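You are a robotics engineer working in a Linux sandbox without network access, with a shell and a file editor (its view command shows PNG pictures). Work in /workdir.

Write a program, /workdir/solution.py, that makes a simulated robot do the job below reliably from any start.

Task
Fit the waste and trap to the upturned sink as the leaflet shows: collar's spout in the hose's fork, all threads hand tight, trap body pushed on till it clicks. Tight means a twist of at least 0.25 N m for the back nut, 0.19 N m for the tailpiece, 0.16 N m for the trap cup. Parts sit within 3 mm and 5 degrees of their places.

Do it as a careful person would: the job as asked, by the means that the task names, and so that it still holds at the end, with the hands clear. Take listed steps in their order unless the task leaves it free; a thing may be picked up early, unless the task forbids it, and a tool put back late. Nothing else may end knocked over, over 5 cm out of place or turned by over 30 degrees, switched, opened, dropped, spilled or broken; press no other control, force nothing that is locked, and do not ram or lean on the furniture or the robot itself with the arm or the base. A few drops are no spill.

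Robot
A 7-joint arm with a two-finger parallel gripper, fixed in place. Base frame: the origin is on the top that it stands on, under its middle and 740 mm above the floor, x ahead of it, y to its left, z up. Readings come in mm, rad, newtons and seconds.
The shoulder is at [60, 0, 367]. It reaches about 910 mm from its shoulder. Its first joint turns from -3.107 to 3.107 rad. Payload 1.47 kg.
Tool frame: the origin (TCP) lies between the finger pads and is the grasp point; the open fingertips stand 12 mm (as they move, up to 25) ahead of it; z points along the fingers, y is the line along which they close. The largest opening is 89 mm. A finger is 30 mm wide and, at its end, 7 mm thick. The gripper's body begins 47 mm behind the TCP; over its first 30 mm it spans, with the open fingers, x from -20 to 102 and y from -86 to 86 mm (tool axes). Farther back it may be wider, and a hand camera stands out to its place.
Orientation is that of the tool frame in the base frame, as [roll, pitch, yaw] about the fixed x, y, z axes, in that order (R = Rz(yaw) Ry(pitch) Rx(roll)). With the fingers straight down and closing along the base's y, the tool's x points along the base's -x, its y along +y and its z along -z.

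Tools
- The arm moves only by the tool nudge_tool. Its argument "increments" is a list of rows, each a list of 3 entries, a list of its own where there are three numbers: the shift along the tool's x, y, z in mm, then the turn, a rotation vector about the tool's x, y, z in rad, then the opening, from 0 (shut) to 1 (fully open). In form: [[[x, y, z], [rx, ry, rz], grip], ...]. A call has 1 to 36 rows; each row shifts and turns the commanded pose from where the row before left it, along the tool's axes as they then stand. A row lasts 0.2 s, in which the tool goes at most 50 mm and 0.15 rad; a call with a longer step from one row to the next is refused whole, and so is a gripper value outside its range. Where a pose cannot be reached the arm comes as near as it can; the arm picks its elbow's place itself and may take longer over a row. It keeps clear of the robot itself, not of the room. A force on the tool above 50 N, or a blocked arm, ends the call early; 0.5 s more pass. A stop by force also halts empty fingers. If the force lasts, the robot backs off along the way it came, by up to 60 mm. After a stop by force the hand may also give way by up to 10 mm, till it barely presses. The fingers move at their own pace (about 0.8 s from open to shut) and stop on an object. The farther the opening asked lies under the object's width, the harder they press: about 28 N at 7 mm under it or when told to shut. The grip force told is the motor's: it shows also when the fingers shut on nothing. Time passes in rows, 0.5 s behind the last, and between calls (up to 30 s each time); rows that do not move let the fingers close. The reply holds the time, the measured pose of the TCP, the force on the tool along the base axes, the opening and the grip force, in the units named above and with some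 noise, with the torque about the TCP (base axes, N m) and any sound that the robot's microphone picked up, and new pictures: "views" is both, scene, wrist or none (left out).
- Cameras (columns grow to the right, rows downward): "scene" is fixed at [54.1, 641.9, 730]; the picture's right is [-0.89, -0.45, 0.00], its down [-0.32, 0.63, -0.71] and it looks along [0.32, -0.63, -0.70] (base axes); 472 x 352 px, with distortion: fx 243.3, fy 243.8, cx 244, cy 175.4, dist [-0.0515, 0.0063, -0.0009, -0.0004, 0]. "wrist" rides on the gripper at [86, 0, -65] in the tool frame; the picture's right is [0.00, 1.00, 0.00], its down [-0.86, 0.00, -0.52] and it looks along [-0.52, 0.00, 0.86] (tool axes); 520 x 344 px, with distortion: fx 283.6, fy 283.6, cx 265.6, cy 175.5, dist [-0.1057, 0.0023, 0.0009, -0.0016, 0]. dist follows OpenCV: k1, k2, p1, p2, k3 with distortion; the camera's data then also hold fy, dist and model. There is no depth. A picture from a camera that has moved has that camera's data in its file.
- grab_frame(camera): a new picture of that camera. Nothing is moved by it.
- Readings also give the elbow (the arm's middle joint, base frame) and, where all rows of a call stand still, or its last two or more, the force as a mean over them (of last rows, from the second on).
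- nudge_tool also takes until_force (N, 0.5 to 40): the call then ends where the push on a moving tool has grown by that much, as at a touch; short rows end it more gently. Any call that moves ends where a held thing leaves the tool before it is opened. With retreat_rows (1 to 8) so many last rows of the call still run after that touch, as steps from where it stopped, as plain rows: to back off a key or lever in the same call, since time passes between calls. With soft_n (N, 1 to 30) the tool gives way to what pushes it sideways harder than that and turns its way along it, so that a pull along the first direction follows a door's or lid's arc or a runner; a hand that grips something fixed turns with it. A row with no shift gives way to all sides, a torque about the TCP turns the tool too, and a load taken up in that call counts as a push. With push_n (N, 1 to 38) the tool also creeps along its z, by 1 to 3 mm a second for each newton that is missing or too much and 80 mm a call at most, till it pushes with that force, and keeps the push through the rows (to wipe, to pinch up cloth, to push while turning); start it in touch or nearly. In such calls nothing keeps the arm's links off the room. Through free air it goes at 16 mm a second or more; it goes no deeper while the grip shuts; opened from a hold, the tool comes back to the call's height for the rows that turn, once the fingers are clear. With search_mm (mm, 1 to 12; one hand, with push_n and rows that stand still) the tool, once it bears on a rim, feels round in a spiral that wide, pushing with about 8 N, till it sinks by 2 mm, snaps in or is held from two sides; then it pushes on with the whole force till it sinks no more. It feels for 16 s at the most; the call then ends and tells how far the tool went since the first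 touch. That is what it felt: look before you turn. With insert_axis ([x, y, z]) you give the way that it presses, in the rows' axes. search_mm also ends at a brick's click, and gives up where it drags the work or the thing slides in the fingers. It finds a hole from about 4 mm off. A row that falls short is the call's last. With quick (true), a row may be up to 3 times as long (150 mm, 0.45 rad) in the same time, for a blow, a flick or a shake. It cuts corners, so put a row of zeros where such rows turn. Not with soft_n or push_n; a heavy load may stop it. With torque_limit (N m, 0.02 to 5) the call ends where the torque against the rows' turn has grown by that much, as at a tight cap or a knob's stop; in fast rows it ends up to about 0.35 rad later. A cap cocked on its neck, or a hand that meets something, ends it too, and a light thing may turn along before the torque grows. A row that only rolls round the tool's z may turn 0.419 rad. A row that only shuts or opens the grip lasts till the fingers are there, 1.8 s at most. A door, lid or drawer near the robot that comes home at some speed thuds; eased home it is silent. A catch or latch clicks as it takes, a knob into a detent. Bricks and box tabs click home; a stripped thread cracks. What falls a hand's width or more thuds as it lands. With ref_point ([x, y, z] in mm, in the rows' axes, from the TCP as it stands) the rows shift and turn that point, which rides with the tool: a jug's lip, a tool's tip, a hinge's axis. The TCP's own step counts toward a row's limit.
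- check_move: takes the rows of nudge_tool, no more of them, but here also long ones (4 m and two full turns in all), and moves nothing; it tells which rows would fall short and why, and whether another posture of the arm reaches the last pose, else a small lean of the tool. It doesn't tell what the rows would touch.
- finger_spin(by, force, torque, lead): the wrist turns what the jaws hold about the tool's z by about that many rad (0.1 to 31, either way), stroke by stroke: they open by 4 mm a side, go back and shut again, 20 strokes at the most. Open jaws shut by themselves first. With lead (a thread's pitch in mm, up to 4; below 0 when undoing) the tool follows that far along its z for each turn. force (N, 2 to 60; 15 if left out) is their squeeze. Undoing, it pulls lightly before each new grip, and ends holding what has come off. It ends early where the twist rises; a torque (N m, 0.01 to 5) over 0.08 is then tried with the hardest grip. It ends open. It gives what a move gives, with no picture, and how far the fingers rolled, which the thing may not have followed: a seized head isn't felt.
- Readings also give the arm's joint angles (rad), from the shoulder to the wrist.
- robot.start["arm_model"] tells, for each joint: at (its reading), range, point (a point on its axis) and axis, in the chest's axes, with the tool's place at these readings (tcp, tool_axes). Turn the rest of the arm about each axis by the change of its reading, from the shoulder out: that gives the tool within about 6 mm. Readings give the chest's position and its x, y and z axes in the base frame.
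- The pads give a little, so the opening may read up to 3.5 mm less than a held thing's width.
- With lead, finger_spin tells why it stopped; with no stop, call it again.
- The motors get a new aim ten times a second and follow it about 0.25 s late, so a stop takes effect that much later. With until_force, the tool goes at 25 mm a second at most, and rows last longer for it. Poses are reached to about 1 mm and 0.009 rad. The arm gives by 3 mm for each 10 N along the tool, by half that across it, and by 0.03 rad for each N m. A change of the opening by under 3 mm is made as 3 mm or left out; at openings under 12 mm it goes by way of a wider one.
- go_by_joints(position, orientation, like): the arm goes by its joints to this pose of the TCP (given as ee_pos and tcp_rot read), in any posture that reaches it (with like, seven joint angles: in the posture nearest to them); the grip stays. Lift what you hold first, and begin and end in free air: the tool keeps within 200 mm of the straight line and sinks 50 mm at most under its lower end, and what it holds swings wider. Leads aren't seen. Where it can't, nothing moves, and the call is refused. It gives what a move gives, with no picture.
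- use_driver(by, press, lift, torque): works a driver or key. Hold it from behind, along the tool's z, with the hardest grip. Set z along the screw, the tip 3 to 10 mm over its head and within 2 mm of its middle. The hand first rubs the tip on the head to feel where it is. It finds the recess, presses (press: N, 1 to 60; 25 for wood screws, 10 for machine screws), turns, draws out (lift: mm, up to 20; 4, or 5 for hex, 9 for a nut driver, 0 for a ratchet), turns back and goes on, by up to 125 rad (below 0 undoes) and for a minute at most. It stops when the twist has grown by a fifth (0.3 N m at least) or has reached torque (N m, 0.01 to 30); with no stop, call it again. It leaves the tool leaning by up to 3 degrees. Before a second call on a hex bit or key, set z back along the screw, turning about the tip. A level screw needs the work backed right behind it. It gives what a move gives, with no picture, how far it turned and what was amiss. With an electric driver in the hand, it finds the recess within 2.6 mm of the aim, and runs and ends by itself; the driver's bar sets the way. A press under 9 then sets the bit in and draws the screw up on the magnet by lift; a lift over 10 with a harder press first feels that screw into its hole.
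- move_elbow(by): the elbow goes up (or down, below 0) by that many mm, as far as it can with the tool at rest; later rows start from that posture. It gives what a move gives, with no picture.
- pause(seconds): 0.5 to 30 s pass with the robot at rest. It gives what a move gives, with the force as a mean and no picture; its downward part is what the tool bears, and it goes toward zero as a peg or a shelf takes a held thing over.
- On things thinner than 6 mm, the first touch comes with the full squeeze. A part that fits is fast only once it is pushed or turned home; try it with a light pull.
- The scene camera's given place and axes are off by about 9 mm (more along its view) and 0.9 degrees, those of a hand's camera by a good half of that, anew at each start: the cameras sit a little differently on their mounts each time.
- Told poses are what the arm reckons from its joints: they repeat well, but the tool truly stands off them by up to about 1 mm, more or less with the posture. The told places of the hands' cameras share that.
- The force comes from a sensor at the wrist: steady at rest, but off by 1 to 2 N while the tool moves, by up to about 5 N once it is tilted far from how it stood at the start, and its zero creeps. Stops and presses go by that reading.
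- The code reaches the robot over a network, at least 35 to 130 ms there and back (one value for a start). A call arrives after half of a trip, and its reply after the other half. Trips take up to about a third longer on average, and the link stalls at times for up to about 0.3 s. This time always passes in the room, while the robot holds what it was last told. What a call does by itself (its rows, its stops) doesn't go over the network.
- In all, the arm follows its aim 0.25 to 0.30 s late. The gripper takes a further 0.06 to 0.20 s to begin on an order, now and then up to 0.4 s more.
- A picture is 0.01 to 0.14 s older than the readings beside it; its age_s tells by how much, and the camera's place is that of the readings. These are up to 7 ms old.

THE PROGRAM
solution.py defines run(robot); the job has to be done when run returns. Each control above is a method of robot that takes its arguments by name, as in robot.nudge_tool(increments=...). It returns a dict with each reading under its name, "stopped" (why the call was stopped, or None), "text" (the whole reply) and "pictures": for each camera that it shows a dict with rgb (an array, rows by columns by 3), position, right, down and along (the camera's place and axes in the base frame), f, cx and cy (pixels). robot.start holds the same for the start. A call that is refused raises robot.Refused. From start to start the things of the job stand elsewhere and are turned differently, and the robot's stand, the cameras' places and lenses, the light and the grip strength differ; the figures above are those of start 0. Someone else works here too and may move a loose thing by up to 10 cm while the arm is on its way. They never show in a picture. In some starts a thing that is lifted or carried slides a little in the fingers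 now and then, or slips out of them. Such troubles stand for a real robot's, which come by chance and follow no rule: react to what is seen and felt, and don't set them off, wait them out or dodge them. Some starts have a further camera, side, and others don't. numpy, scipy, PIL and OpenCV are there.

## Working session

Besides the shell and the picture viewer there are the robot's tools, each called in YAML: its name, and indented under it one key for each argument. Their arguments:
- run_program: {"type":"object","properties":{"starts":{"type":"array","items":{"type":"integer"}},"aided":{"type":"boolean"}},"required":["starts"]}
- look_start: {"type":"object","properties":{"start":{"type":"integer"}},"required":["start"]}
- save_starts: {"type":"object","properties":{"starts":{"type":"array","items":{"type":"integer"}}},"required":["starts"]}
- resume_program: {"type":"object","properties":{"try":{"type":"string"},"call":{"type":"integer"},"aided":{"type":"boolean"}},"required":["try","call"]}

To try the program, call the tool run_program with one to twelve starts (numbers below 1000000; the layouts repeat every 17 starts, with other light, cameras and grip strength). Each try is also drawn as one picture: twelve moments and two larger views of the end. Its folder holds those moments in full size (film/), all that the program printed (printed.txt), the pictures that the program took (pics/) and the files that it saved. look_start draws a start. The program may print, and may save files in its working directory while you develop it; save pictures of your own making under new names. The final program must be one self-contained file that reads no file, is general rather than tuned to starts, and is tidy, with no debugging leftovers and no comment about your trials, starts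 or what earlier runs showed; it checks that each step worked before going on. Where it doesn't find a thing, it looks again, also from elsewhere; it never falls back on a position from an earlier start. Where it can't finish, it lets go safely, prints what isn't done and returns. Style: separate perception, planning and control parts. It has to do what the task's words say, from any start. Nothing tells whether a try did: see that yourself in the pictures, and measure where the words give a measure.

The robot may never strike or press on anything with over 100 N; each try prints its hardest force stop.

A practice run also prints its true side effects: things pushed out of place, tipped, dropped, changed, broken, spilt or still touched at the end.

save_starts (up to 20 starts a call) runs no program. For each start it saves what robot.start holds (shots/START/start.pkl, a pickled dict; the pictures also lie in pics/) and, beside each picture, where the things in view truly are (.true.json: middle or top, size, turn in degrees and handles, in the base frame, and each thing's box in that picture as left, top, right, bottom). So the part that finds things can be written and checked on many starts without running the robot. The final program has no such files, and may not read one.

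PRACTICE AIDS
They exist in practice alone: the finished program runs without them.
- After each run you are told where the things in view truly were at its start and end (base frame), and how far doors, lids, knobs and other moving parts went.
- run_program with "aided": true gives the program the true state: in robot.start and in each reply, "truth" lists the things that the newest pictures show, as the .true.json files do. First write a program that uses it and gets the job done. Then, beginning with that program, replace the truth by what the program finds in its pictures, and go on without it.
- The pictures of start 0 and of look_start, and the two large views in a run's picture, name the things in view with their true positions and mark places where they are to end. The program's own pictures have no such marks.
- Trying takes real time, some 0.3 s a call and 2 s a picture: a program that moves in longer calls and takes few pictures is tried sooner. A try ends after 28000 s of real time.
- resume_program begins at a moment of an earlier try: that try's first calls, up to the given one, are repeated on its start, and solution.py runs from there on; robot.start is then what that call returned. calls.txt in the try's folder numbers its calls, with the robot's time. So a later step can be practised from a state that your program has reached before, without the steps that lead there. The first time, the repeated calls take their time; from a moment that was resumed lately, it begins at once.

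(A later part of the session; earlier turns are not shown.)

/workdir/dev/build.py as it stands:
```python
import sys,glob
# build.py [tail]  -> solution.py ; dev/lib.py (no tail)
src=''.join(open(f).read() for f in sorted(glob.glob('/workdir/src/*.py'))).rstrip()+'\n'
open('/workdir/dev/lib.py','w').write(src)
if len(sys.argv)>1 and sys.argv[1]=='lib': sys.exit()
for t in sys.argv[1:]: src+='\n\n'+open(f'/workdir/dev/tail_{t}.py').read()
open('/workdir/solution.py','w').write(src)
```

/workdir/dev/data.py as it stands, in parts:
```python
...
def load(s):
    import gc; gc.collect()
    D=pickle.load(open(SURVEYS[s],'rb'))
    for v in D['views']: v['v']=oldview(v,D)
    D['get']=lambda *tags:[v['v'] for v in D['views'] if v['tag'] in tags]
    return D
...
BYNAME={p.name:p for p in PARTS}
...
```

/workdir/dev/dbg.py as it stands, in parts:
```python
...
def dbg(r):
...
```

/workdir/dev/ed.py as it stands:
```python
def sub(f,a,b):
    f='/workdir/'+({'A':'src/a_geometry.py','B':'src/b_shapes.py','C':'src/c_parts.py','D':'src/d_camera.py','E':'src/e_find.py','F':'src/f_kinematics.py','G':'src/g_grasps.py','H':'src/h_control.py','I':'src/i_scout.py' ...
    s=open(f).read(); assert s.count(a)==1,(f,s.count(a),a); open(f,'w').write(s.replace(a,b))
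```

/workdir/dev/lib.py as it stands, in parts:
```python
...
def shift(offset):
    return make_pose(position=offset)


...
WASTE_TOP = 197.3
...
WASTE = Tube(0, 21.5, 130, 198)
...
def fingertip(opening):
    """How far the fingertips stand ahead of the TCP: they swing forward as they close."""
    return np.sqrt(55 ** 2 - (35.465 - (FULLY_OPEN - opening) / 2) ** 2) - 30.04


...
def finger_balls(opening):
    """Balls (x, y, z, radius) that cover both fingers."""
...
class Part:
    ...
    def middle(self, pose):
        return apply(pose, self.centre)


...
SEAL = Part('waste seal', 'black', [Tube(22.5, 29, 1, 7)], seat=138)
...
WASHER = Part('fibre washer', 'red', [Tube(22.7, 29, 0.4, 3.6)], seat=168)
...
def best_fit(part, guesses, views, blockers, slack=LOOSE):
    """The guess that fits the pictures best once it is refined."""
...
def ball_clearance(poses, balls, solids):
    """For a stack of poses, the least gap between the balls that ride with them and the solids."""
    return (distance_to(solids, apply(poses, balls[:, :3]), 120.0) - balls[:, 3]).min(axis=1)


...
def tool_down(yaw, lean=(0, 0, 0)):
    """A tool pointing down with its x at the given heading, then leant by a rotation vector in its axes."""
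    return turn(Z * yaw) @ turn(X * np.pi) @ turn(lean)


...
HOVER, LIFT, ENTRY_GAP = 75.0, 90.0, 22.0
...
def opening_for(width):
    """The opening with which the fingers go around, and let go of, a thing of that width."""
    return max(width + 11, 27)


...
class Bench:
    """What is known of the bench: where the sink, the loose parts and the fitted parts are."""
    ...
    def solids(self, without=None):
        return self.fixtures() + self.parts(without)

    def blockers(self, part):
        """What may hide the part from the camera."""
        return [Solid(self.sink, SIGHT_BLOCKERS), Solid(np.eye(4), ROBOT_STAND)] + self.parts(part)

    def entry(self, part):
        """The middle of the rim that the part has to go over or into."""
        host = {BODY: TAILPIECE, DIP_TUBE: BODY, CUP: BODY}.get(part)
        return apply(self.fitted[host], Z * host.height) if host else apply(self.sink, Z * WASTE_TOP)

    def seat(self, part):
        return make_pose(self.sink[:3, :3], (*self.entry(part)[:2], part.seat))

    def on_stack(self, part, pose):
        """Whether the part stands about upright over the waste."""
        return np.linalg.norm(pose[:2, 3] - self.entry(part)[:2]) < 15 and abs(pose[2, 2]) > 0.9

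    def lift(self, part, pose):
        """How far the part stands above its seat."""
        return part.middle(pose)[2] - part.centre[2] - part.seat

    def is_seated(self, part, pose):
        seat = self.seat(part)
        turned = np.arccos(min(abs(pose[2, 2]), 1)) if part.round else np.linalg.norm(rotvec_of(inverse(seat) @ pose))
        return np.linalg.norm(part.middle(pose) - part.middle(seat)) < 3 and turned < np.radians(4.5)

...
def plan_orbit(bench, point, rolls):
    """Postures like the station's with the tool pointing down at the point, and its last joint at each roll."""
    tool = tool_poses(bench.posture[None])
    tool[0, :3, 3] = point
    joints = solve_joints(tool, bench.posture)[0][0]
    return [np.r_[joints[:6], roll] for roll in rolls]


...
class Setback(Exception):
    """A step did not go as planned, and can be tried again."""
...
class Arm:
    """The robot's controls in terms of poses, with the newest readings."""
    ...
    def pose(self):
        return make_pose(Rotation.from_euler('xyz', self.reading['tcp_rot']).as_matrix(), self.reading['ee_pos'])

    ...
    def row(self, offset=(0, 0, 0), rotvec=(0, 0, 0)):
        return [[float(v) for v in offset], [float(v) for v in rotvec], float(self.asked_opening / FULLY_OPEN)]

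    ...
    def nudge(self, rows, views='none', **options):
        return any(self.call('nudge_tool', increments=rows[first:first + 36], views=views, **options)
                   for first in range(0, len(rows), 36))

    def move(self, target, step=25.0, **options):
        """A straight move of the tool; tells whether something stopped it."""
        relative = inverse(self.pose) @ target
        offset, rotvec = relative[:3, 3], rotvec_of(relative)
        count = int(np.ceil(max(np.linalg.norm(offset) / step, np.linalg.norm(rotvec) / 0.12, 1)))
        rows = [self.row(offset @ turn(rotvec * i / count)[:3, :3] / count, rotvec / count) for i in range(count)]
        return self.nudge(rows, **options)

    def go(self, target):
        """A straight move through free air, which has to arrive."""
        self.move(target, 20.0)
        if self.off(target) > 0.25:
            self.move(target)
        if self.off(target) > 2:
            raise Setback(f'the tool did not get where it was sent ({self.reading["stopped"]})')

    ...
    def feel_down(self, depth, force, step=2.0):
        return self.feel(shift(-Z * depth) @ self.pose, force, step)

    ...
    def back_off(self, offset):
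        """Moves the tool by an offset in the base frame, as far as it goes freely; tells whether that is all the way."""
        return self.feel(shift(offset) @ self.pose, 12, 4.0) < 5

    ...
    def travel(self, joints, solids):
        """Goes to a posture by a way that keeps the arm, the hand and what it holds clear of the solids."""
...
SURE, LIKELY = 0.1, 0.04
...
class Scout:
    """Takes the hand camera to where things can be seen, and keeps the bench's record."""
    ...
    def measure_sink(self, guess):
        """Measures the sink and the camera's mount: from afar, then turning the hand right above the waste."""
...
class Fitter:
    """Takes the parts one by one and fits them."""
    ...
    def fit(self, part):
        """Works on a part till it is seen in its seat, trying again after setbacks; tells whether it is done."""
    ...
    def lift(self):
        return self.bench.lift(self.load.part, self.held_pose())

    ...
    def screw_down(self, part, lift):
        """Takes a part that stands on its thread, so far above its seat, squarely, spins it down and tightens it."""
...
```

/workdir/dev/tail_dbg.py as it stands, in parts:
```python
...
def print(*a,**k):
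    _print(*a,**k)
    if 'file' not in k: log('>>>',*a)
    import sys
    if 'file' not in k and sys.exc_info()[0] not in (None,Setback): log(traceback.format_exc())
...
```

```bash
cd /workdir; cat dev/setb.sh; echo; head -60 runs/040_start46/log.txt | cut -c1-260 | tail -42; cat dev/dbg.py
```

```text
#!/bin/bash
# setb.sh RUN [before] [after]: the log around each setback
for d in /workdir/runs/$1*; do echo "== $d"; grep -v "  twist" $d/log.txt | cut -c1-170 | awk -v B=${2:-4} -v A=${3:-2} '{L[NR]=$0} />>>/ && !/fitted/{m[NR]=1} END{for(i=1;i<=NR;i++){p=0;for(j=i-A;j<=i+B;j++) if(m[j])p=1; if(p)print L[i]}}'; done

  134 PLACE #60 (None, array([-0.9,  0.1, -0. ,  2.2, -0. ,  0.9, -0.1]), np.float64(0.7))
  146   12:in_hand waste seal 0.16 err [0.2 0.3 0.8] tilt 0.2/1 true [359.0, -340.0, 222.0] moved [ 0. -0. -0.] [-0.   0.1  0. ]
  146   13:in_hand waste seal 0.16 err [0.2 0.3 0.8] tilt 0.2/1 true [359.0, -340.0, 222.0] (40 guesses, 1.7s)
  152    #69 nudge_tool {'until_force': 4} [ 343.3 -355.4  222.4] F [-0.6, -0.2, 0.4] T [0.03, -0.08, 0.0] w 11.6 stopped in row 9: TOUCH
  155    #71 nudge_tool {'until_force': 12} [ 343.3 -355.3  251.9] F [-0.2, 0.4, -0.5] T [-0.06, -0.03, 0.0] w 26.9 
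  165   14:inspect waste seal 0.14 err [-0.4  0.3 -3. ] tilt 2.4/15 true [360.0, -340.0, 150.0] moved [-0.1  0.3  5. ] [-2.2  0.9  0. ]
  165 PICK #76 waste seal None None 0.6s
  165 >>> waste seal: the hand cannot get at it
  170    #79 nudge_tool {'until_force': 12} [ 359.9 -339.7  277.6] F [-0.3, -0.2, -0.3] T [0.02, -0.05, 0.0] w 37.6 
  178   15:inspect waste seal 0.16 err [-0.5  0.1 -2.2] tilt 4.1/15 true [360.0, -340.0, 150.0] moved [-0.1 -0.2  0.8] [-1.6  0.6  0. ]
  178 PICK #84 waste seal None None 0.6s
  178 >>> waste seal: the hand cannot get at it
  183    #87 nudge_tool {'until_force': 12} [ 360.  -339.6  278. ] F [-0.3, 0.0, -0.3] T [-0.01, -0.06, 0.0] w 48.8 
  191   16:inspect waste seal 0.16 err [-0.7  0.1 -2.7] tilt 5.4/15 true [360.0, -340.0, 150.0] moved [-0.2 -0.  -0.5] [-1.2  0.6 -0.1]
  191 PICK #92 waste seal None None 0.4s
  191 >>> waste seal: the hand cannot get at it
  196    #95 nudge_tool {'until_force': 12} [ 359.4 -340.3  278. ] F [-0.5, 0.2, -0.5] T [-0.03, -0.09, -0.01] w 59.7 
  204   17:inspect waste seal 0.17 err [-0.7 -0.1 -2.6] tilt 6.2/15 true [360.0, -340.0, 150.0] moved [-0.1 -0.2  0.1] [-0.5  0.7 -0.4]
  204 PICK #100 waste seal None None 0.5s
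  204 >>> waste seal: the hand cannot get at it
  209    #103 nudge_tool {'until_force': 12} [ 359.7 -339.6  276.6] F [-0.6, 0.1, -0.4] T [-0.03, -0.1, 0.0] w 70.7 
  217   18:inspect waste seal 0.17 err [-0.7 -0.2 -2.8] tilt 7.2/15 true [360.0, -340.0, 150.0] moved [ 0.  -0.1 -0.2] [-1.   0.2  0.3]
  217 PICK #108 waste seal None None 0.5s
  217 >>> waste seal: the hand cannot get at it
  222    #111 nudge_tool {'until_force': 12} [ 359.6 -339.6  276.5] F [-0.7, -0.1, -0.4] T [0.02, -0.12, 0.0] w 81.6 
  231   19:inspect waste seal 0.22 err [-0.4  0.5  0.4] tilt 10.8/15 true [360.0, -340.0, 150.0] moved [0.3 0.7 3.2] [-3.   1.9 -0.6]
  231 PICK #116 waste seal None None 0.5s
  231 >>> waste seal: the hand cannot get at it
  236    #119 nudge_tool {'until_force': 12} [ 359.6 -340.   277.3] F [-0.4, -0.2, -0.7] T [0.03, -0.06, 0.0] w 88.7 
  244   20:inspect waste seal 0.24 err [-0.4  0.3  0.4] tilt 12.8/15 true [360.0, -340.0, 150.0] moved [-0.1 -0.2 -0. ] [-1.9  0.8  0.4]
  244 PICK #124 waste seal None None 0.5s
  244 >>> waste seal: the hand cannot get at it
  248    #127 nudge_tool {'until_force': 12} [ 359.4 -340.   278. ] F [-0.5, -0.1, -0.7] T [0.01, -0.09, 0.0] w 88.7 
  257   21:inspect waste seal 0.25 err [-0.5  0.  -0.4] tilt 13.9/15 true [360.0, -340.0, 150.0] moved [-0.  -0.3 -0.8] [-0.8  0.8 -0.8]
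  257 PICK #132 waste seal None None 0.5s
  257 >>> waste seal: the hand cannot get at it
  261    #135 nudge_tool {'until_force': 12} [ 359.2 -340.   277.4] F [-0.5, 0.0, -0.8] T [-0.01, -0.09, -0.01] w 88.7 
  269   22:inspect waste seal 0.25 err [-0.5 -0.1 -0.2] tilt 14.5/15 true [360.0, -340.0, 150.0] moved [-0.  -0.1  0.2] [-0.5  0.3 -0.1]
  269 PICK #140 waste seal None None 0.7s
  269 >>> waste seal: the hand cannot get at it
  274    #143 nudge_tool {'until_force': 12} [ 359.4 -340.1  276.7] F [-0.5, 0.2, -0.8] T [-0.04, -0.08, 0.0] w 88.7 
  282   23:inspect waste seal 0.24 err [-0.6  0.2 -0.4] tilt 14.8/15 true [360.0, -340.0, 150.0] moved [-0.1  0.2 -0.2] [-0.1  0.3 -0.7]
from data import *
def run_dir(r): return glob.glob(f'/workdir/runs/{r}*')[0]
def dbg(r):
    D=pickle.load(open(run_dir(r)+'/dbg.pkl','rb'))
    def view(n,sink=None):
        s=D['shots'][n]; p=dict(s['pic']); p['rgb']=cv2.imdecode(s['png'],1); v=View(p,s['mount'],s['tool'],s['w']); v.n=n; v.truth=s['truth']
        if sink is not None: read_colours(v,sink,Bench(sink).leaflet)
        return v
    D['view']=view
    def fit(i):
        f=D['fits'][i]; b=Bench(f['sink']); b.loose={BYNAME[n]:p for n,p in f['others'].items()}; p=BYNAME[f['part']]
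        return f,p,[view(n,f['sink'] if f.get('col',1) else None) for n in f['views']],b.blockers(p)
    D['fit']=fit
    return D
if __name__=='__main__':
    # dbg.py RUN shots 1 2 3 | dbg.py RUN fits 4 5
    ims=[]; mode=sys.argv[2]; D=dbg(sys.argv[1])
    for a in sys.argv[3:]:
        if ':' in a: r,a=a.split(':'); D=dbg(r)
        i=int(a)
        if mode=='shots': ims.append(label(bgr(D['view'](i)),'%d #%d'%(i,D['shots'][i]['call'])))
        else:
            f,p,V,_=D['fit'](i)
            for v in V[:2]: ims.append(label(draw(v,p,f['pose'],size=390),'%d %s %.2f s%d'%(i,f['who'],f['score'],v.n)))
    grid(ims,3 if mode=='shots' else 4)
```

```bash
cd /workdir; grep -n -i "force\b.*above\|stopped in\|over 50\|above 50" runs/040_start30/log.txt runs/040_start48/log.txt | grep -v TOUCH | grep -v "torque" | cut -c1-330; bash dev/setb.sh 040_start48 10 3 | cut -c1-230 | head -90
```

```text
runs/040_start30/log.txt:57:  339    #166 nudge_tool {} [365.2 -70.6 222.5] F [-0.2, -0.1, -0.2] T [0.03, -0.03, 0.01] w 42.8 heard: thud|stopped in row 5: the held thing left the tool; the commanded pose is now the measured one
runs/040_start30/log.txt:58:  339 >>> back nut: the arm was stopped on its way (stopped in row 5: the held thing left the tool; the commanded pose is now the measured one)
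runs/040_start30/log.txt:143:  888    #431 nudge_tool {'push_n': 8, 'search_mm': 4} [348.8 201.3 314.1] F [-2.0, -1.3, -1.4] T [0.29, 0.1, -0.3] w 48.5 the tool went since the first touch: [0.0, -0.2, -20.0]|stopped in row 1: it sank and bears again, or is held from two sides; the commanded pose is now the measured one
runs/040_start30/log.txt:159:  973    #468 nudge_tool {} [333.3 210.5 289.3] F [2.1, 1.9, 0.9] T [0.0, -0.07, 0.08] w 68.0 stopped in row 2: the force on the tool passed its limit at 50 N (the readings are from after the stop); the commanded pose is now the measured one
runs/040_start30/log.txt:172: 1037    #501 nudge_tool {'push_n': 8, 'search_mm': 4} [344.7 214.5 335.5] F [-0.3, -0.2, 0.8] T [0.02, -0.01, 0.03] w 25.7 the tool went since the first touch: [-0.3, -0.7, -13.2]|stopped in row 1: it sank and bears again, or is held from two sides; the commanded pose is now the measured one
runs/040_start48/log.txt:54:  292    #149 nudge_tool {} [391.1  94.4  49.5] F [-3.4, -4.0, 6.3] T [-0.07, 0.22, 0.04] w 41.3 stopped in row 1: the force on the tool passed its limit at 50 N (the readings are from after the stop); the commanded pose is now the measured one
runs/040_start48/log.txt:56:  293    #150 nudge_tool {} [391.7  95.4  48. ] F [-0.9, -0.4, 0.4] T [-0.04, 0.02, 0.0] w 43.2 stopped in row 1: the held thing left the tool; the commanded pose is now the measured one
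== /workdir/runs/040_start48
  137   10:in_hand waste seal 0.17 err [ 0.1 -0.5  0.5] tilt 12.6/13 true [319.0, 95.0, 121.0] moved [ 0.8  0.2 -0.8] [-1.1  0.3  0. ]
  137   11:in_hand waste seal 0.17 err [ 0.1 -0.5  0.5] tilt 12.6/13 true [319.0, 95.0, 121.0] (40 guesses, 2.3s)
  137 PLACE #61 (None, array([1.1, 0.1, 0. , 2.2, 0. , 0.9, 0. ]), np.float64(0.7))
  151   12:in_hand waste seal 0.17 err [ 0.9 -0.   0.8] tilt 0.8/1 true [290.0, 409.0, 223.0] moved [ 0.3 -0.  -0.4] [ 0.1  0.8 -0. ]
  151   13:in_hand waste seal 0.17 err [ 0.9 -0.   0.8] tilt 0.8/1 true [290.0, 409.0, 223.0] (40 guesses, 1.8s)
  156    #72 nudge_tool {'until_force': 4} [270.8 419.2 221.8] F [-0.3, 0.1, 0.8] T [0.04, -0.04, 0.01] w 11.6 stopped in row 8: TOUCH
  159    #74 nudge_tool {'until_force': 12} [271.3 419.9 252.6] F [-0.1, 0.0, -0.1] T [0.0, -0.02, 0.0] w 26.5 
  169   14:inspect waste seal -0.04 err [ -0.1  -1.1 -40.3] tilt 0.8/15 true [290.0, 410.0, 188.0] moved [-0.5 -0.1  5.7] [-0.3  0.8 -0. ]
  169   15:inspect waste seal 0.24 err [ 0.  -1.1 -0.2] tilt 13.8/15 true [290.0, 410.0, 188.0] (12 guesses, 1.2s)
  169 PICK #79 waste seal None None 0.4s
  169 >>> waste seal: the hand cannot get at it
  175    #82 nudge_tool {'until_force': 12} [290.6 408.4 277.7] F [-0.1, -0.1, 0.0] T [0.02, 0.0, 0.0] w 37.5 
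  183   16:inspect waste seal 0.25 err [ 0.6 -1.1  0.5] tilt 13.5/15 true [290.0, 410.0, 188.0] moved [0.6 0.1 0.7] [-0.2 -0.2 -0.3]
  183 PICK #87 waste seal final False w 11.5 gc 6.3 lean 30 tilt 16 cost 9.6 [ 1.2  0.3 -0.   1.8 -0.2  1.3  0.8] 0.9s
  187   17:recheck waste seal 0.13 err [ 0.3 -1.2  0.3] tilt 14.1/15 true [290.0, 410.0, 188.0] moved [-0.4 -0.1 -0.2] [0.3 0.6 0.1]
  193    #93 nudge_tool {'until_force': 5} [276.8 433.9 218.4] F [-0.4, 0.0, 0.3] T [0.01, -0.05, 0.01] w 26.5 
  194 >>> waste seal: the fingers hold 0 mm, not 12
  198    #97 nudge_tool {'until_force': 12} [271.4 441.6 248. ] F [-0.1, -0.1, 0.0] T [0.01, -0.01, 0.0] w 26.7 
  207   18:inspect waste seal 0.03 err [-0.3  0.9 47.6] tilt 15.1/0 true [290.0, 409.0, 142.0] moved [-0.6  1.1  1.3] [0.3 1.3 2.5]
  207   19:inspect waste seal 0.27 err [ 0.6 -1.   0.5] tilt 1.3/0 true [290.0, 409.0, 142.0] (12 guesses, 1.0s)
  249   23:in_hand overflow collar 0.23 err [ 1.4 -0.1  0.9] tilt 0.4/1 yaw 90.1/90.0 true [289.0, 422.0, 229.0] moved [0.1 0.  0.1] [-0.  -0.1 -0.5]
  258    #130 nudge_tool {'until_force': 4} [289.5 408.8 171. ] F [0.3, 0.3, -0.2] T [-0.02, -0.06, -0.05] w 58.1 stopped in row 33: TOUCH
  261    #132 nudge_tool {'until_force': 12} [288.8 408.6 201.7] F [-0.5, 0.2, 0.0] T [-0.01, -0.06, -0.01] w 68.0 
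  270   24:inspect overflow collar 0.21 err [ 0.5 -0.9 -0.6] tilt 0.2/0 yaw 89.1/89.0 true [289.0, 423.0, 157.0] moved [-0.6 -1.1 -1.7] [-0.  -0.4 -0.5]
  270 >>> overflow collar: fitted
  279   25:examine fibre washer 0.34 err [-0.6 -1.1  0.8] tilt 8.8/9 true [396.0, 95.0, 24.0] moved [ 0.1 -1.   0.9] [ 0.4 -0.9  0.1]
  279 PICK #142 fibre washer final True w 57 gc 0.0 lean 0 tilt 9 cost 2.0 [ 0.3  0.   0.   2.8 -0.5  0.2  1.8] 1.9s
  285   26:recheck fibre washer 0.31 err [-0.9 -1.1  0.9] tilt 8.0/9 true [396.0, 95.0, 24.0] moved [-0.3 -0.   0.1] [0.5 0.7 0. ]
  290    #148 nudge_tool {'until_force': 5} [392.9  95.4  42.7] F [-0.3, 0.2, 0.2] T [0.03, -0.01, 0.01] w 68.0 
  292    #149 nudge_tool {} [391.1  94.4  49.5] F [-3.4, -4.0, 6.3] T [-0.07, 0.22, 0.04] w 41.3 stopped in row 1: the force on the tool passed its limit at 50 N (the rea
  292 >>> fibre washer: the fingers hold 41 mm, not 57
  293    #150 nudge_tool {} [391.7  95.4  48. ] F [-0.9, -0.4, 0.4] T [-0.04, 0.02, 0.0] w 43.2 stopped in row 1: the held thing left the tool; the commanded pose is now 
  296    #152 nudge_tool {'until_force': 12} [387.6  96.4  78.6] F [-0.3, 0.0, 0.0] T [0.01, -0.02, -0.01] w 54.0 
  303   27:examine fibre washer -0.17 err [13.9  8.3 10.2] tilt 17.9/9 true [382.0, 87.0, 24.0] moved [0.8 1.5 9.3] [-14.4   2.2  -2.1]
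```

```bash
cd /workdir; sed -n 138,166p runs/040_start30/log.txt | cut -c1-250; echo; sed -n 56,64p runs/040_start48/log.txt | cut -c1-230; cd dev; python3 dbg.py 040_start48 fits 25 26
```

```text
  864   48:in_hand trap body 0.25 err [0.6 0.7 0.6] tilt 89.3/90 yaw 14.6/14.0 true [405.0, 637.0, 133.0] moved [ 0.4  0.  -0.3] [-0.  -0.3  0.1]
  864 PLACE #418 (None, array([0. , 0.2, 0. , 2.1, 0.8, 1.9, 0.6]), np.float64(0.4))
  878   49:in_hand trap body 0.25 err [ 0.2 -0.7  0. ] tilt 0.7/1 yaw -119.6/-120.0 true [322.0, 180.0, 316.0] moved [ 0.   0.  -0.2] [-0.3  0.5 -0.2]
  882    #429 nudge_tool {'until_force': 4} [348.9 201.3 334.4] F [-1.9, -1.2, -1.8] T [0.29, 0.13, -0.34] w 48.5 stopped in row 7: TOUCH
  883    #430 nudge_tool {'until_force': 7} [348.8 201.4 334.3] F [-2.1, -1.0, -1.9] T [0.3, 0.16, -0.33] w 48.5 stopped in row 3: TOUCH
  888    #431 nudge_tool {'push_n': 8, 'search_mm': 4} [348.8 201.3 314.1] F [-2.0, -1.3, -1.4] T [0.29, 0.1, -0.3] w 48.5 the tool went since the first touch: [0.0, -0.2, -20.0]|stopped in row 1: it sank and bears again, or is held from two sides; t
  892    #433 nudge_tool {'until_force': 12} [370.1 180.7 322.3] F [-1.6, -1.0, -2.3] T [0.27, 0.17, -0.28] w 59.7 
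  904   50:inspect trap body 0.18 err [ 0.1 -0.5 -0.6] tilt 0.2/0 yaw -120.2/-120.0 true [323.0, 180.0, 277.0] moved [-0.   0.3 -0.9] [ 0.3  0.6 -0.4]
  904 PICK #441 trap body final True w 57 gc 0.0 lean 0 tilt 0 cost 0.0 [ 0.6 -0.4 -0.   2.3 -0.   1.2  2.5] 1.9s
  915   51:recheck trap body 0.23 err [-0.3 -0.5 -0.6] tilt 0.7/0 yaw -120.7/-120.0 true [323.0, 180.0, 277.0] moved [-0.4 -0.  -0.1] [ 0.3  0.6 -0.5]
  922    #448 nudge_tool {'until_force': 5} [340.9 209.1 291.7] F [-0.2, 0.1, -0.2] T [-0.02, -0.03, 0.03] w 67.7 
  925    #450 nudge_tool {'until_force': 12} [340.8 209.7 317.3] F [-0.2, 0.2, -1.1] T [-0.02, -0.05, 0.01] w 55.9 
  928   52:in_hand trap body 0.22 err [-0.5  0.4 -1. ] tilt 0.1/0 yaw -120.4/-120.0 true [323.0, 180.0, 367.0] moved [-0.9 -0.2  0.5] [ 0.8 -0.4 -0.5]
  928 PLACE #452 (None, array([ 0.6, -0.4, -0. ,  2.4,  0. ,  1.1, -1.2]), np.float64(0.0))
  940   53:in_hand trap body 0.21 err [ 0.1 -0.5 -1.5] tilt 0.6/0 yaw 89.8/90.0 true [340.0, 245.0, 318.0] moved [-0.4  0.1  0.1] [-0.2 -0.4  0.1]
  944    #461 nudge_tool {'until_force': 4} [339.7 211.  308.1] F [-0.3, -1.0, -0.3] T [-0.09, -0.05, 0.02] w 55.9 stopped in row 9: TOUCH
  946    #462 nudge_tool {'until_force': 7} [339.6 211.5 308.1] F [-0.3, -0.1, -0.8] T [-0.02, -0.04, 0.03] w 55.9 stopped in row 4: TOUCH
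  964    #463 nudge_tool {'push_n': 8, 'search_mm': 4} [339.1 210.4 291.7] F [13.7, -2.7, 6.3] T [-0.29, -0.12, -0.05] w 55.9 the tool went since the first touch: [-0.8, -0.3, -0.2]
  965   54:in_hand trap body 0.21 err [-0.  -0.7 -0.9] tilt 0.7/0 yaw 91.1/91.0 true [339.0, 245.0, 277.0] moved [ 0.1  0.1 -0.2] [-0.2 -0.3  0.2]
  969    #465 nudge_tool {'until_force': 36} [339.  211.8 286. ] F [5.6, -7.4, 26.1] T [-0.24, 0.05, 0.06] w 55.9 heard: snap
  972    #467 nudge_tool {'until_force': 12} [333.2 211.3 278.2] F [1.4, 0.6, 0.4] T [0.03, -0.05, 0.05] w 68.0 stopped in row 5: TOUCH
  973    #468 nudge_tool {} [333.3 210.5 289.3] F [2.1, 1.9, 0.9] T [0.0, -0.07, 0.08] w 68.0 stopped in row 2: the force on the tool passed its limit at 50 N (the readings are from after the stop); the commanded pose is now the measured one
  982   55:inspect trap body 0.21 err [ 0.1 -0.1 -1.1] tilt 0.2/0 yaw 91.2/91.0 true [339.0, 245.0, 276.0] moved [-0.9  0.  -0.9] [ 0.2 -0.1  1.1]
  982 >>> trap body: fitted
  990   56:examine dip tube 0.20 err [ 1.2 -0.7  0.2] tilt 1.9/0 true [311.0, 429.0, 36.0] moved [ 0.1  0.1 -0.6] [-1.  -1.4 -0. ]
  990 PICK #478 dip tube final True w 25 gc 0.4 lean 15 tilt 16 cost 0.7 [ 1.1  0.5 -0.   1.8 -0.2  1.  -0.5] 2.1s
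  999   57:recheck dip tube 0.20 err [0.5 0.2 0.2] tilt 1.0/0 true [311.0, 429.0, 36.0] moved [-0.8  0.9  0.1] [ 0.3  1.  -0. ]
 1005    #485 nudge_tool {'until_force': 5} [310.4 433.4  77.3] F [0.0, 0.2, 0.4] T [-0.02, -0.01, 0.03] w 35.5 
 1008    #487 nudge_tool {'until_force': 12} [310.3 433.3 101.9] F [0.0, 0.1, 0.2] T [0.0, 0.01, 0.02] w 25.7 

  293    #150 nudge_tool {} [391.7  95.4  48. ] F [-0.9, -0.4, 0.4] T [-0.04, 0.02, 0.0] w 43.2 stopped in row 1: the held thing left the tool; the commanded pose is now the measured one
  296    #152 nudge_tool {'until_force': 12} [387.6  96.4  78.6] F [-0.3, 0.0, 0.0] T [0.01, -0.02, -0.01] w 54.0 
  303   27:examine fibre washer -0.17 err [13.9  8.3 10.2] tilt 17.9/9 true [382.0, 87.0, 24.0] moved [0.8 1.5 9.3] [-14.4   2.2  -2.1]
  303   28:examine+ fibre washer 0.39 err [-0.5 -0.9  0.2] tilt 8.5/9 true [382.0, 87.0, 24.0] moved [ 0.4 -0.   0. ] [ 1.4 -0.1  0.2]
  303 PICK #157 fibre washer final True w 57 gc 0.0 lean 0 tilt 8 cost 2.1 [ 0.2 -0.   0.   2.9 -0.1  0.1 -0.3] 1.8s
  310   29:recheck fibre washer 0.35 err [-0.6 -0.8  0.4] tilt 8.0/9 true [382.0, 87.0, 24.0] moved [-0.1  0.   0.2] [-0.8  0.4 -0.1]
  316    #163 nudge_tool {'until_force': 5} [378.9  86.3  42.2] F [0.0, 0.2, -0.1] T [-0.01, 0.02, -0.01] w 68.0 
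  319    #165 nudge_tool {'until_force': 12} [378.6  86.2  66.8] F [-0.2, 0.0, -0.4] T [0.02, -0.02, 0.0] w 57.5 
  321   30:in_hand fibre washer 0.22 err [-0.5 -1.  -0.1] tilt 8.1/9 true [381.0, 87.0, 113.0] moved [-0.8  0.   1.2] [ 0.8  0.5 -0.2]
```

View /workdir/v/a.png

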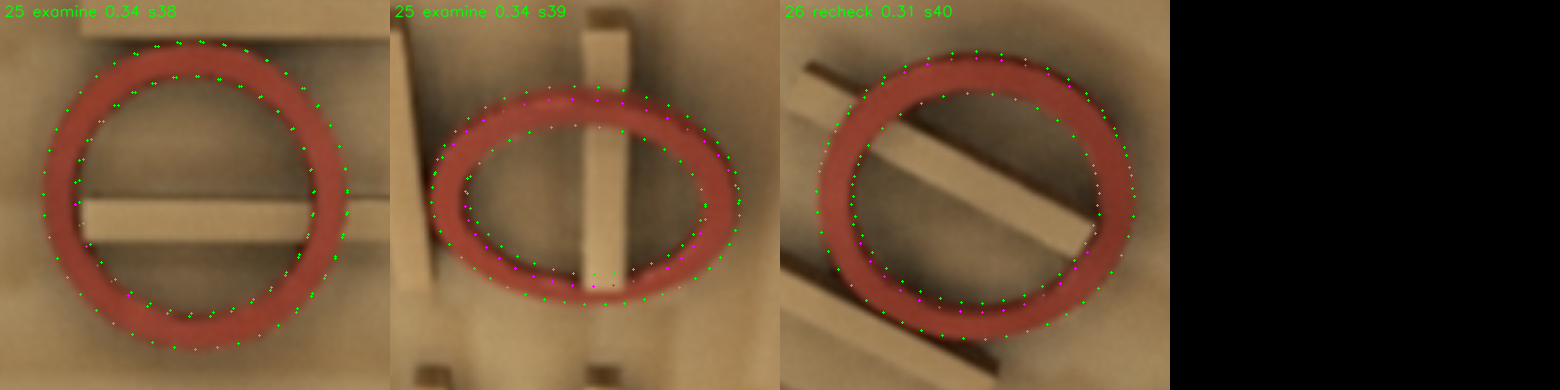

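```bash
cd /workdir/dev; cp -r ../src ../v/src_ctx6; cat > e6.py <<'EOF'
from ed import sub
sub('G','''        gaps[widths == width] = np.min([ball_clearance(step, balls, solids) for step in way], axis=0)
''','''        shut = ball_clearance(some, finger_balls(width), solids)
        gaps[widths == width] = np.min([ball_clearance(step, balls, solids) for step in way] + [shut], axis=0)
''')
sub('G','''    def places(self, part, grasp):''','''    def is_caught(self, part, pose):
        """Whether the part is a flat ring that hangs on the waste above its seat."""
        return part in (SEAL, WASHER) and self.on_stack(part, pose) and part.middle(pose)[2] < WASTE_TOP

    def places(self, part, grasp):''')
sub('H','''    def set_opening(self, opening):''','''    def ease(self):
        """Gives way till the hand hardly presses on anything, so that it does not spring when it lets go."""
        for _ in range(6):
            force = self.reading['ft_force'] @ self.pose[:3, :3]
            if np.linalg.norm(force) < 6:
                return
            self.nudge([self.row(force * (0.15, 0.15, 0.3))])

    def set_opening(self, opening):''')
sub('I','''SURE, LIKELY = 0.1, 0.04''','''CLEAR, SURE, LIKELY = 0.18, 0.1, 0.04''')
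sub('I','''        if sighting.score < SURE:
            lifts = np.arange(0, bench.entry(part)[2] - part.seat + 12, 6) - bench.lift(part, pose)
            sighting = best_fit(part, [shift(Z * lift) @ pose for lift in lifts], views, bench.blockers(part))
''','''        if sighting.score < CLEAR:
            lifts = np.arange(0, bench.entry(part)[2] - part.seat + 12, 6) - bench.lift(part, pose)
            askew = best_fit(part, [shift(Z * lift) @ pose for lift in lifts], views, bench.blockers(part))
            sighting = askew if askew.score > sighting.score + 0.03 else sighting
''')
sub('I','if sighting.score < 0.18:','if sighting.score < CLEAR:')
sub('J','''        bench, tried, hint, spun = self.bench, [], None, False
''','''        bench, tried, hint, spun, pressed = self.bench, [], None, False, False
''')
sub('J','''                if spun:
                    self.arm.travel(plan_orbit(bench, hint + Z * (part.height / 2 + 40), [0])[0], bench.solids())
                    self.screw_down(part, bench.lift(part, pose))
                else:
''','''                pressed = bench.is_caught(part, pose) and not pressed
                if spun:
                    self.hover(hint + Z * (part.height / 2 + 40))
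                    self.screw_down(part, bench.lift(part, pose))
                elif pressed:
                    self.press_down(part, pose)
                else:
''')
sub('J','''    def record(self, load):''','''    def hover(self, point):
        self.arm.travel(plan_orbit(self.bench, point, [0])[0], self.bench.solids())

    def record(self, load):''')
sub('J','''        self.arm.set_opening(opening_for(self.load.grasp.width if self.load else self.arm.opening))
''','''        self.arm.ease()
        self.arm.set_opening(opening_for(self.load.grasp.width if self.load else self.arm.opening))
''')
sub('J','''        arm = self.arm
        arm.back_off(-30 * arm.pose[:3, 2])
        arm.move(arm.pose @ shift(-Z * (HOVER - 30)))
''','''        """Draws the open hand back along its fingers, and opens it wider if they catch on something."""
        arm = self.arm
        for _ in range(3):
            if arm.back_off(-30 * arm.pose[:3, 2]):
                arm.move(arm.pose @ shift(-Z * (HOVER - 30)))
                return
            arm.set_opening(opening_for(arm.opening))
            arm.ease()
''')
sub('J','''    def align(self):''','''    def press_down(self, part, pose):
        """Pushes a ring that hangs askew down the waste, with one finger on its high side and one on its low side."""
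        arm, opening, above = self.arm, 2 * WASTE.outer + 5, self.bench.entry(part) + 45 * Z
        self.hover(above)
        arm.set_opening(opening)
        askew = np.arctan2(pose[1, 2], pose[0, 2]) - arm.heading
        arm.go(shift(above) @ tool_down(arm.heading + askew % np.pi - np.pi / 2))
        arm.feel_down(above[2] - fingertip(opening) - part.seat - part.height, 12, 3.0)
        self.bench.loose[part] = self.bench.seat(part)
        if not arm.back_off(Z * (above[2] - arm.pose[2, 3])):
            raise Setback('the fingers catch on the waste')

    def align(self):''')
sub('J','np.arctan2(arm.pose[1, 0], arm.pose[0, 0])','arm.heading')
sub('H','''    @property
    def joints(self):''','''    @property
    def heading(self):
        return np.arctan2(self.pose[1, 0], self.pose[0, 0])

    @property
    def joints(self):''')
EOF
python3 e6.py; cat tail_x.py | head -30; cat > t39.py <<'EOF'
from dbg import *
for r in sys.argv[1:]:
  for d in sorted(glob.glob(f'/workdir/runs/{r}*')):
    try: D=dbg(d.split('/')[-1])
    except Exception as e: print(d,e); continue
    for i,f in enumerate(D['fits']):
        if f['who']=='inspect' and f['slack'][1]==(2,2,3) and 0.0<f['score']<0.19:
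            f,p,V,B=D['fit'](i); b=Bench(f['sink']); b.fitted={BYNAME[n]:q for n,q in f['others'].items()}; pose=f['guess']
            lifts=np.arange(0,b.entry(p)[2]-p.seat+12,6)-b.lift(p,pose)
            a=best_fit(p,[shift(Z*l)@pose for l in lifts],V,B)
            print(d[-11:],i,p.name,'%.2f lift %.1f seated %d -> %.2f lift %.1f seated %d'%(f['score'],b.lift(p,f['pose']),b.is_seated(p,f['pose']),a.score,b.lift(p,a.pose),b.is_seated(p,a.pose)),'SWITCH'*int(a.score>f['score']+0.03),flush=True)
EOF
python3 build.py dbg; export OMP_NUM_THREADS=1; timeout 550 python3 t39.py 037 038 040 2>&1 | grep -v "start46 [12]" | tail -70
```

```text
np.set_printoptions(precision=2,suppress=True,linewidth=200)
def run(robot):
    robot.start.setdefault('pictures',{})
    if 'wrist' not in robot.start['pictures']: robot.start['pictures']=robot.grab_frame(camera='wrist')['pictures']
    arm=Arm(robot); arm.asked_opening=0
    arm.move(shift(200*Z)@arm.pose)
    for d in (10,20,40,80,160,-300):
        t=arm.reading['clock']; arm.swing_to(solve_joints((shift(d*Y)@arm.pose)[None],arm.joints)[0][0]); print(d,round(arm.reading['clock']-t,2))
    j=arm.joints; j[2]+=0.6; j=solve_joints(arm.pose[None],j)[0][0]; arm.swing_to(j); print(arm.joints)
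    for d in (100,100,100):
        j=solve_joints((shift(d*Y)@arm.pose)[None],arm.joints)[0][0]
        t=arm.reading['clock']; arm.move(shift(d*Y)@arm.pose,20); print(round(arm.reading['clock']-t,2),arm.joints-j)
    arm.move(shift(600*X)@arm.pose,20); print(arm.reading['stopped'],arm.pose[:3,3]); print([l for l in arm.reading['text'].split('\n') if len(l)>70])
/037_start2 19 overflow collar 0.19 lift -1.4 seated 1 -> 0.19 lift -1.4 seated 1 
/037_start2 24 fibre washer 0.19 lift 0.2 seated 1 -> 0.19 lift -0.2 seated 1 
/037_start2 33 back nut 0.16 lift 0.1 seated 1 -> 0.16 lift -0.0 seated 1 
/037_start2 39 tailpiece 0.19 lift -0.5 seated 1 -> 0.19 lift -0.5 seated 1 
/037_start2 44 trap body 0.16 lift 0.5 seated 0 -> 0.16 lift 0.5 seated 0 
/037_start2 58 dip tube 0.11 lift 1.8 seated 1 -> 0.09 lift 1.9 seated 1 
/037_start2 69 trap cup 0.16 lift 0.5 seated 1 -> 0.17 lift 0.5 seated 1 
/037_start7 33 back nut 0.15 lift 0.6 seated 1 -> 0.17 lift 0.7 seated 1 
/037_start7 57 trap cup 0.18 lift 0.6 seated 1 -> 0.18 lift 0.6 seated 1 
/037_start9 27 back nut 0.18 lift 0.3 seated 1 -> 0.19 lift 0.3 seated 1 
038_start12 33 back nut 0.19 lift -0.6 seated 1 -> 0.18 lift -0.7 seated 1 
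038_start14 29 back nut 0.18 lift 0.3 seated 1 -> 0.19 lift 0.3 seated 1 
038_start14 57 dip tube 0.18 lift -0.2 seated 1 -> 0.18 lift -0.3 seated 1 
038_start15 25 fibre washer 0.18 lift -1.5 seated 1 -> 0.18 lift -1.6 seated 1 
038_start15 31 back nut 0.15 lift -0.3 seated 1 -> 0.16 lift -0.2 seated 1 
038_start15 42 trap body 0.16 lift 0.6 seated 0 -> 0.16 lift 0.6 seated 0 
038_start15 53 dip tube 0.15 lift -0.6 seated 1 -> 0.16 lift -0.6 seated 1 
038_start15 64 trap cup 0.16 lift 0.3 seated 1 -> 0.16 lift 0.3 seated 1 
040_start12 27 back nut 0.16 lift -1.2 seated 1 -> 0.17 lift -1.0 seated 1 
040_start20 25 fibre washer 0.19 lift -0.8 seated 1 -> 0.19 lift -0.7 seated 1 
040_start20 30 back nut 0.15 lift -0.3 seated 1 -> 0.16 lift 0.3 seated 0 
040_start20 52 dip tube 0.18 lift -0.6 seated 1 -> 0.18 lift -0.5 seated 1 
040_start20 58 trap cup 0.17 lift 0.1 seated 1 -> 0.17 lift 0.1 seated 1 
040_start25 27 back nut 0.17 lift -0.4 seated 1 -> 0.18 lift -0.1 seated 1 
040_start25 33 tailpiece 0.19 lift -0.1 seated 1 -> 0.19 lift -0.1 seated 1 
040_start30 50 trap body 0.18 lift 0.6 seated 0 -> 0.18 lift 0.7 seated 0 
040_start48 18 waste seal 0.03 lift 47.6 seated 0 -> 0.27 lift 0.5 seated 1 SWITCH
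040_start48 38 back nut 0.17 lift 0.1 seated 1 -> 0.17 lift 0.1 seated 1 
040_start48 66 dip tube 0.18 lift -1.0 seated 1 -> 0.18 lift -1.0 seated 1 
040_start48 78 trap cup 0.16 lift 0.5 seated 1 -> 0.17 lift 0.5 seated 1 
```

```bash
cd /workdir/dev; cat > tail_x.py <<'EOF'
def _run(robot):
    robot.start=robot.nudge_tool(increments=[[[0,0,-30],[0,0,0],1.0]]*3,views='both')
    arm=Arm(robot); scout=Scout(arm)
    scout.measure_sink(shift((360,-340,0)))
    b=scout.bench; b.loose[SEAL]=b.seat(SEAL)
    print(Fitter(arm,scout).fit(SEAL))
EOF
python3 build.py dbg x; sed -n 70,80p ../runs/040_start46/calls.txt | cut -c1-150
```

```text
70 152.9 s nudge_tool
71 155.2 s nudge_tool
72 156.2 s nudge_tool
73 158.7 s go_by_joints
74 159.5 s nudge_tool
75 163.9 s go_by_joints
76 164.7 s nudge_tool
77 166.4 s nudge_tool
78 167.6 s nudge_tool
79 169.8 s nudge_tool
80 170.9 s nudge_tool
```

resume_program:
  try: "040_start46"
  call: 76
  aided: true

```text
start 46: the program ran to its end; ended at 232 s after 32 calls; force stops 0; side effects: none; picture: runs/041_start46/film.png
truly, at the start (base frame, mm): waste seal middle [60.0, -365.0, 30.0], turned 0.0 degrees; overflow collar middle [-37.0, -433.0, 29.0], turned 8.0 degrees; fibre washer middle [60.0, -455.0, 28.0], turned 0.0 degrees; dip tube middle [729.0, -459.0, 54.0], turned 61.0 degrees; back nut middle [-5.0, -280.0, 25.0], turned -43.0 degrees; tailpiece middle [-115.0, -295.0, 33.0], turned -31.0 degrees; trap body middle [714.0, -298.0, 43.0], turned 19.0 degrees; trap cup middle [658.0, -449.0, 44.0], turned -103.0 degrees
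truly, at the end (base frame, mm): waste seal middle [359.0, -341.0, 142.0], turned 36.0 degrees; overflow collar middle [-37.0, -433.0, 29.0], turned 8.0 degrees; fibre washer middle [60.0, -455.0, 28.0], turned 0.0 degrees; dip tube middle [729.0, -459.0, 54.0], turned 61.0 degrees; back nut middle [-5.0, -280.0, 25.0], turned -43.0 degrees; tailpiece middle [-115.0, -295.0, 33.0], turned -31.0 degrees; trap body middle [714.0, -298.0, 43.0], turned 19.0 degrees; trap cup middle [658.0, -449.0, 44.0], turned -103.0 degrees
True
calls 31 pics 12 clock 232 real 33
```

```bash
cd /workdir; cut -c1-200 runs/041_start46/log.txt | tail -8; python3 dev/build.py dbg drop; cat dev/tail_drop.py
```

```text
  185 cal [359.64, -339.91] 0.22 [-3.9  2.3  2.8] [-0.31, 0.17, -0.25] [1.0, 1.0, 1.0, 1.0]
  198 cal [359.64, -339.95] 0.27 [-3.8  2.8  3.3] [-0.18, 0.15, -0.39] [1.0, 1.0, 1.0, 1.0, 1.0, 1.0, 0.95, 1.0]
  207   0:inspect waste seal 0.15 err [-0.1  0.4 -2.8] tilt 2.5/15 true [360.0, -340.0, 150.0] moved [0.2 0.4 5.2] [-2.4  0.9 -0.1]
  207   1:inspect waste seal 0.24 err [-0.4  0.2 -0.4] tilt 15.0/15 true [360.0, -340.0, 150.0] (12 guesses, 1.0s)
  220    #26 nudge_tool {'until_force': 12} [ 360.6 -340.8  169. ] F [-1.9, 1.2, 4.6] T [0.03, -0.05, -0.01] w 48.5 
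  224    #27 nudge_tool {'until_force': 12} [ 360.3 -340.2  241.6] F [-0.6, 0.2, -0.3] T [-0.02, -0.1, 0.0] w 47.9 
  232   2:inspect waste seal 0.25 err [-0.   0.4  0.2] tilt 0.4/0 true [359.0, -341.0, 142.0] moved [-0.6 -0.7  0.2] [0.4 0.1 0. ]
  232 >>> True
# test of the recovery: lets go of each part once, somewhere on its way
_travel=Arm.travel; DROPPED=set(); DRNG=np.random.default_rng()
_fi=Fitter.__init__
def fi(self,*a): G['fitter']=self; _fi(self,*a)
Fitter.__init__=fi
def travel(self,joints,solids):
    import sys
    load=G.get('fitter') and G['fitter'].load
    if load and load.part not in DROPPED and sys._getframe(1).f_code.co_name=='put':
        DROPPED.add(load.part); lines=plan_path(self.joints,joints,self.cargo,solids,True)
        P=np.vstack(lines); T=tool_poses(P)[:,:3,3]; d=np.r_[0,np.cumsum(np.linalg.norm(np.diff(T,axis=0),axis=1))]; k=max(3,np.searchsorted(d,d[-1]*DRNG.uniform(.3,.93)))
        for i,line in enumerate(lines):
            if k>20*i+2: self.glide_along(line[:k-20*i])
        way=unit(T[min(k+2,len(T)-1)]-T[k-2])@self.pose[:3,:3]*15; held=self.asked_opening; a=self.row(way); self.asked_opening=load.grasp.width+10
        self.nudge([a]+[self.row(way*.7)]*2); log('DROP',load.part.name,apply(inverse(G['scout'].bench.sink),self.pose[:3,3])); self.set_opening(held)
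        raise Setback('let go for a test')
    _travel(self,joints,solids)
Arm.travel=travel
```

run_program:
  starts: [22,27,31,34]
  aided: true

```text
start 22: the program ran to its end; ended at 532 s after 323 calls; force stops 0; side effects: none; picture: runs/042_start22/film.png
truly, at the start (base frame, mm): waste seal middle [354.0, -141.0, 30.0], turned 89.0 degrees; overflow collar middle [421.0, -256.0, 29.0], turned -3.0 degrees; fibre washer middle [458.0, -172.0, 26.0], turned 97.0 degrees; dip tube middle [270.0, 401.0, 36.0], turned 112.0 degrees; back nut middle [270.0, -151.0, 25.0], turned 98.0 degrees; tailpiece middle [274.0, -269.0, 51.0], turned -22.0 degrees; trap body middle [329.0, 554.0, 43.0], turned -103.0 degrees; trap cup middle [494.0, 529.0, 44.0], turned -54.0 degrees
truly, at the end (base frame, mm): waste seal middle [339.0, 159.0, 142.0], turned -136.0 degrees; overflow collar middle [424.0, -352.0, 24.0], turned -16.0 degrees; fibre washer middle [458.0, -172.0, 26.0], turned 97.0 degrees; dip tube middle [270.0, 401.0, 36.0], turned 112.0 degrees; back nut middle [270.0, -151.0, 25.0], turned 98.0 degrees; tailpiece middle [260.0, -364.0, 25.0], turned 1.0 degrees; trap body middle [329.0, 554.0, 43.0], turned -103.0 degrees; trap cup middle [494.0, 529.0, 44.0], turned -54.0 degrees
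waste seal: let go for a test
waste seal: fitted
overflow collar: let go for a test
overflow collar: the hand cannot get at it
overflow collar: the hand cannot get at it
overflow collar: the hand cannot get at it
overflow collar: the hand cannot get at it
overflow collar: the hand cannot get at it
overflow collar: the hand cannot get at it
overflow collar: the hand cannot get at it
overflow collar: the hand cannot get at it
overflow collar: the hand cannot get at it
overflow collar: the hand cannot get at it
overflow collar: the hand cannot get at it
overflow collar: the hand cannot get at it
overflow collar: the hand cannot get at it
not done: overflow collar, fibre washer, back nut, tailpiece, trap body, dip tube, trap cup
calls 323 pics 82 clock 532 real 364

start 27: the program ran to its end; ended at 1547 s after 757 calls; force stops 0; side effects: sk trap on the floor; picture: runs/042_start27/film.png
truly, at the start (base frame, mm): waste seal middle [301.0, -216.0, 30.0], turned 45.0 degrees; overflow collar middle [232.0, -280.0, 29.0], turned -149.0 degrees; fibre washer middle [361.0, -293.0, 28.0], turned 48.0 degrees; dip tube middle [763.0, -17.0, 36.0], turned -41.0 degrees; back nut middle [242.0, -125.0, 25.0], turned 168.0 degrees; tailpiece middle [156.0, -173.0, 51.0], turned -118.0 degrees; trap body middle [707.0, 127.0, 43.0], turned -34.0 degrees; trap cup middle [810.0, 223.0, 44.0], turned -103.0 degrees
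truly, at the end (base frame, mm): overflow collar middle [504.0, 24.0, 157.0], turned 43.0 degrees; dip tube middle [801.0, 48.0, 13.0], turned 119.0 degrees; back nut middle [495.0, 14.0, 179.0], turned 175.0 degrees; tailpiece middle [495.0, 14.0, 221.0], turned 137.0 degrees; trap cup middle [810.0, 223.0, 44.0], turned -103.0 degrees; leaflet middle [454.0, 477.0, 133.0], turned 38.0 degrees
waste seal: let go for a test
waste seal: fitted
overflow collar: let go for a test
overflow collar: fitted
fibre washer: let go for a test
fibre washer: the hand cannot get at it
fibre washer: the hand cannot get at it
fibre washer: the hand cannot get at it
fibre washer: the hand cannot get at it
fibre washer: the hand cannot get at it
fibre washer: the hand cannot get at it
fibre washer: the hand cannot get at it
fibre washer: fitted
back nut: let go for a test
back nut: fitted
tailpiece: let go for a test
tailpiece: fitted
trap body: let go for a test
trap body: it is nowhere to be seen
not done: trap body, dip tube, trap cup
calls 757 pics 172 clock 1547 real 970

start 31: the program ran to its end; ended at 792 s after 442 calls; force stops 0; side effects: none; picture: runs/042_start31/film.png
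truly, at the start (base frame, mm): waste seal middle [320.0, 96.0, 30.0], turned 91.0 degrees; overflow collar middle [385.0, -18.0, 29.0], turned -58.0 degrees; fibre washer middle [396.0, 95.0, 24.0], turned 92.0 degrees; dip tube middle [143.0, 628.0, 36.0], turned -8.0 degrees; back nut middle [211.0, 123.0, 25.0], turned 91.0 degrees; tailpiece middle [194.0, 27.0, 51.0], turned 56.0 degrees; trap body middle [229.0, 693.0, 43.0], turned -2.0 degrees; trap cup middle [428.0, 641.0, 44.0], turned 138.0 degrees
truly, at the end (base frame, mm): waste seal middle [289.0, 410.0, 142.0], turned -25.0 degrees; overflow collar middle [290.0, 423.0, 157.0], turned 90.0 degrees; fibre washer middle [290.0, 411.0, 170.0], turned -129.0 degrees; dip tube middle [143.0, 628.0, 36.0], turned -8.0 degrees; back nut middle [-315.0, 391.0, 26.0], turned 66.0 degrees; tailpiece middle [194.0, 20.0, 51.0], turned 60.0 degrees; trap body middle [229.0, 693.0, 43.0], turned -2.0 degrees; trap cup middle [428.0, 641.0, 44.0], turned 138.0 degrees
waste seal: let go for a test
waste seal: fitted
overflow collar: let go for a test
overflow collar: fitted
fibre washer: the fingers hold 44 mm, not 57
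fibre washer: the fingers hold 43 mm, not 57
fibre washer: let go for a test
fibre washer: fitted
back nut: let go for a test
back nut: it is nowhere to be seen
not done: back nut, tailpiece, trap body, dip tube, trap cup
calls 442 pics 124 clock 792 real 480

start 34: the program ran to its end; ended at 1437 s after 678 calls; force stops 0; side effects: sk trap on the floor; picture: runs/042_start34/film.png
truly, at the start (base frame, mm): waste seal middle [315.0, -190.0, 30.0], turned 90.0 degrees; overflow collar middle [352.0, -299.0, 29.0], turned 120.0 degrees; fibre washer middle [393.0, -192.0, 28.0], turned 93.0 degrees; dip tube middle [433.0, 469.0, 54.0], turned -92.0 degrees; back nut middle [208.0, -166.0, 25.0], turned 30.0 degrees; tailpiece middle [242.0, -253.0, 51.0], turned 87.0 degrees; trap body middle [403.0, 349.0, 36.0], turned -173.0 degrees; trap cup middle [171.0, 427.0, 44.0], turned -123.0 degrees
truly, at the end (base frame, mm): overflow collar middle [290.0, 123.0, 157.0], turned 90.0 degrees; fibre washer middle [360.0, 73.0, 134.0], turned 24.0 degrees; dip tube middle [433.0, 469.0, 54.0], turned -92.0 degrees; back nut middle [290.0, 110.0, 179.0], turned 54.0 degrees; tailpiece middle [290.0, 110.0, 221.0], turned -71.0 degrees; trap cup middle [171.0, 427.0, 44.0], turned -123.0 degrees; leaflet middle [-85.0, 435.0, 133.0], turned 94.0 degrees; sink clip box middle [-215.0, 710.0, 28.0], turned 114.0 degrees
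waste seal: let go for a test
waste seal: fitted
overflow collar: let go for a test
overflow collar: fitted
fibre washer: let go for a test
fibre washer: fitted
back nut: let go for a test
back nut: fitted
tailpiece: let go for a test
tailpiece: fitted
trap body: let go for a test
trap body: it is nowhere to be seen
not done: trap body, dip tube, trap cup
calls 678 pics 161 clock 1437 real 929
```

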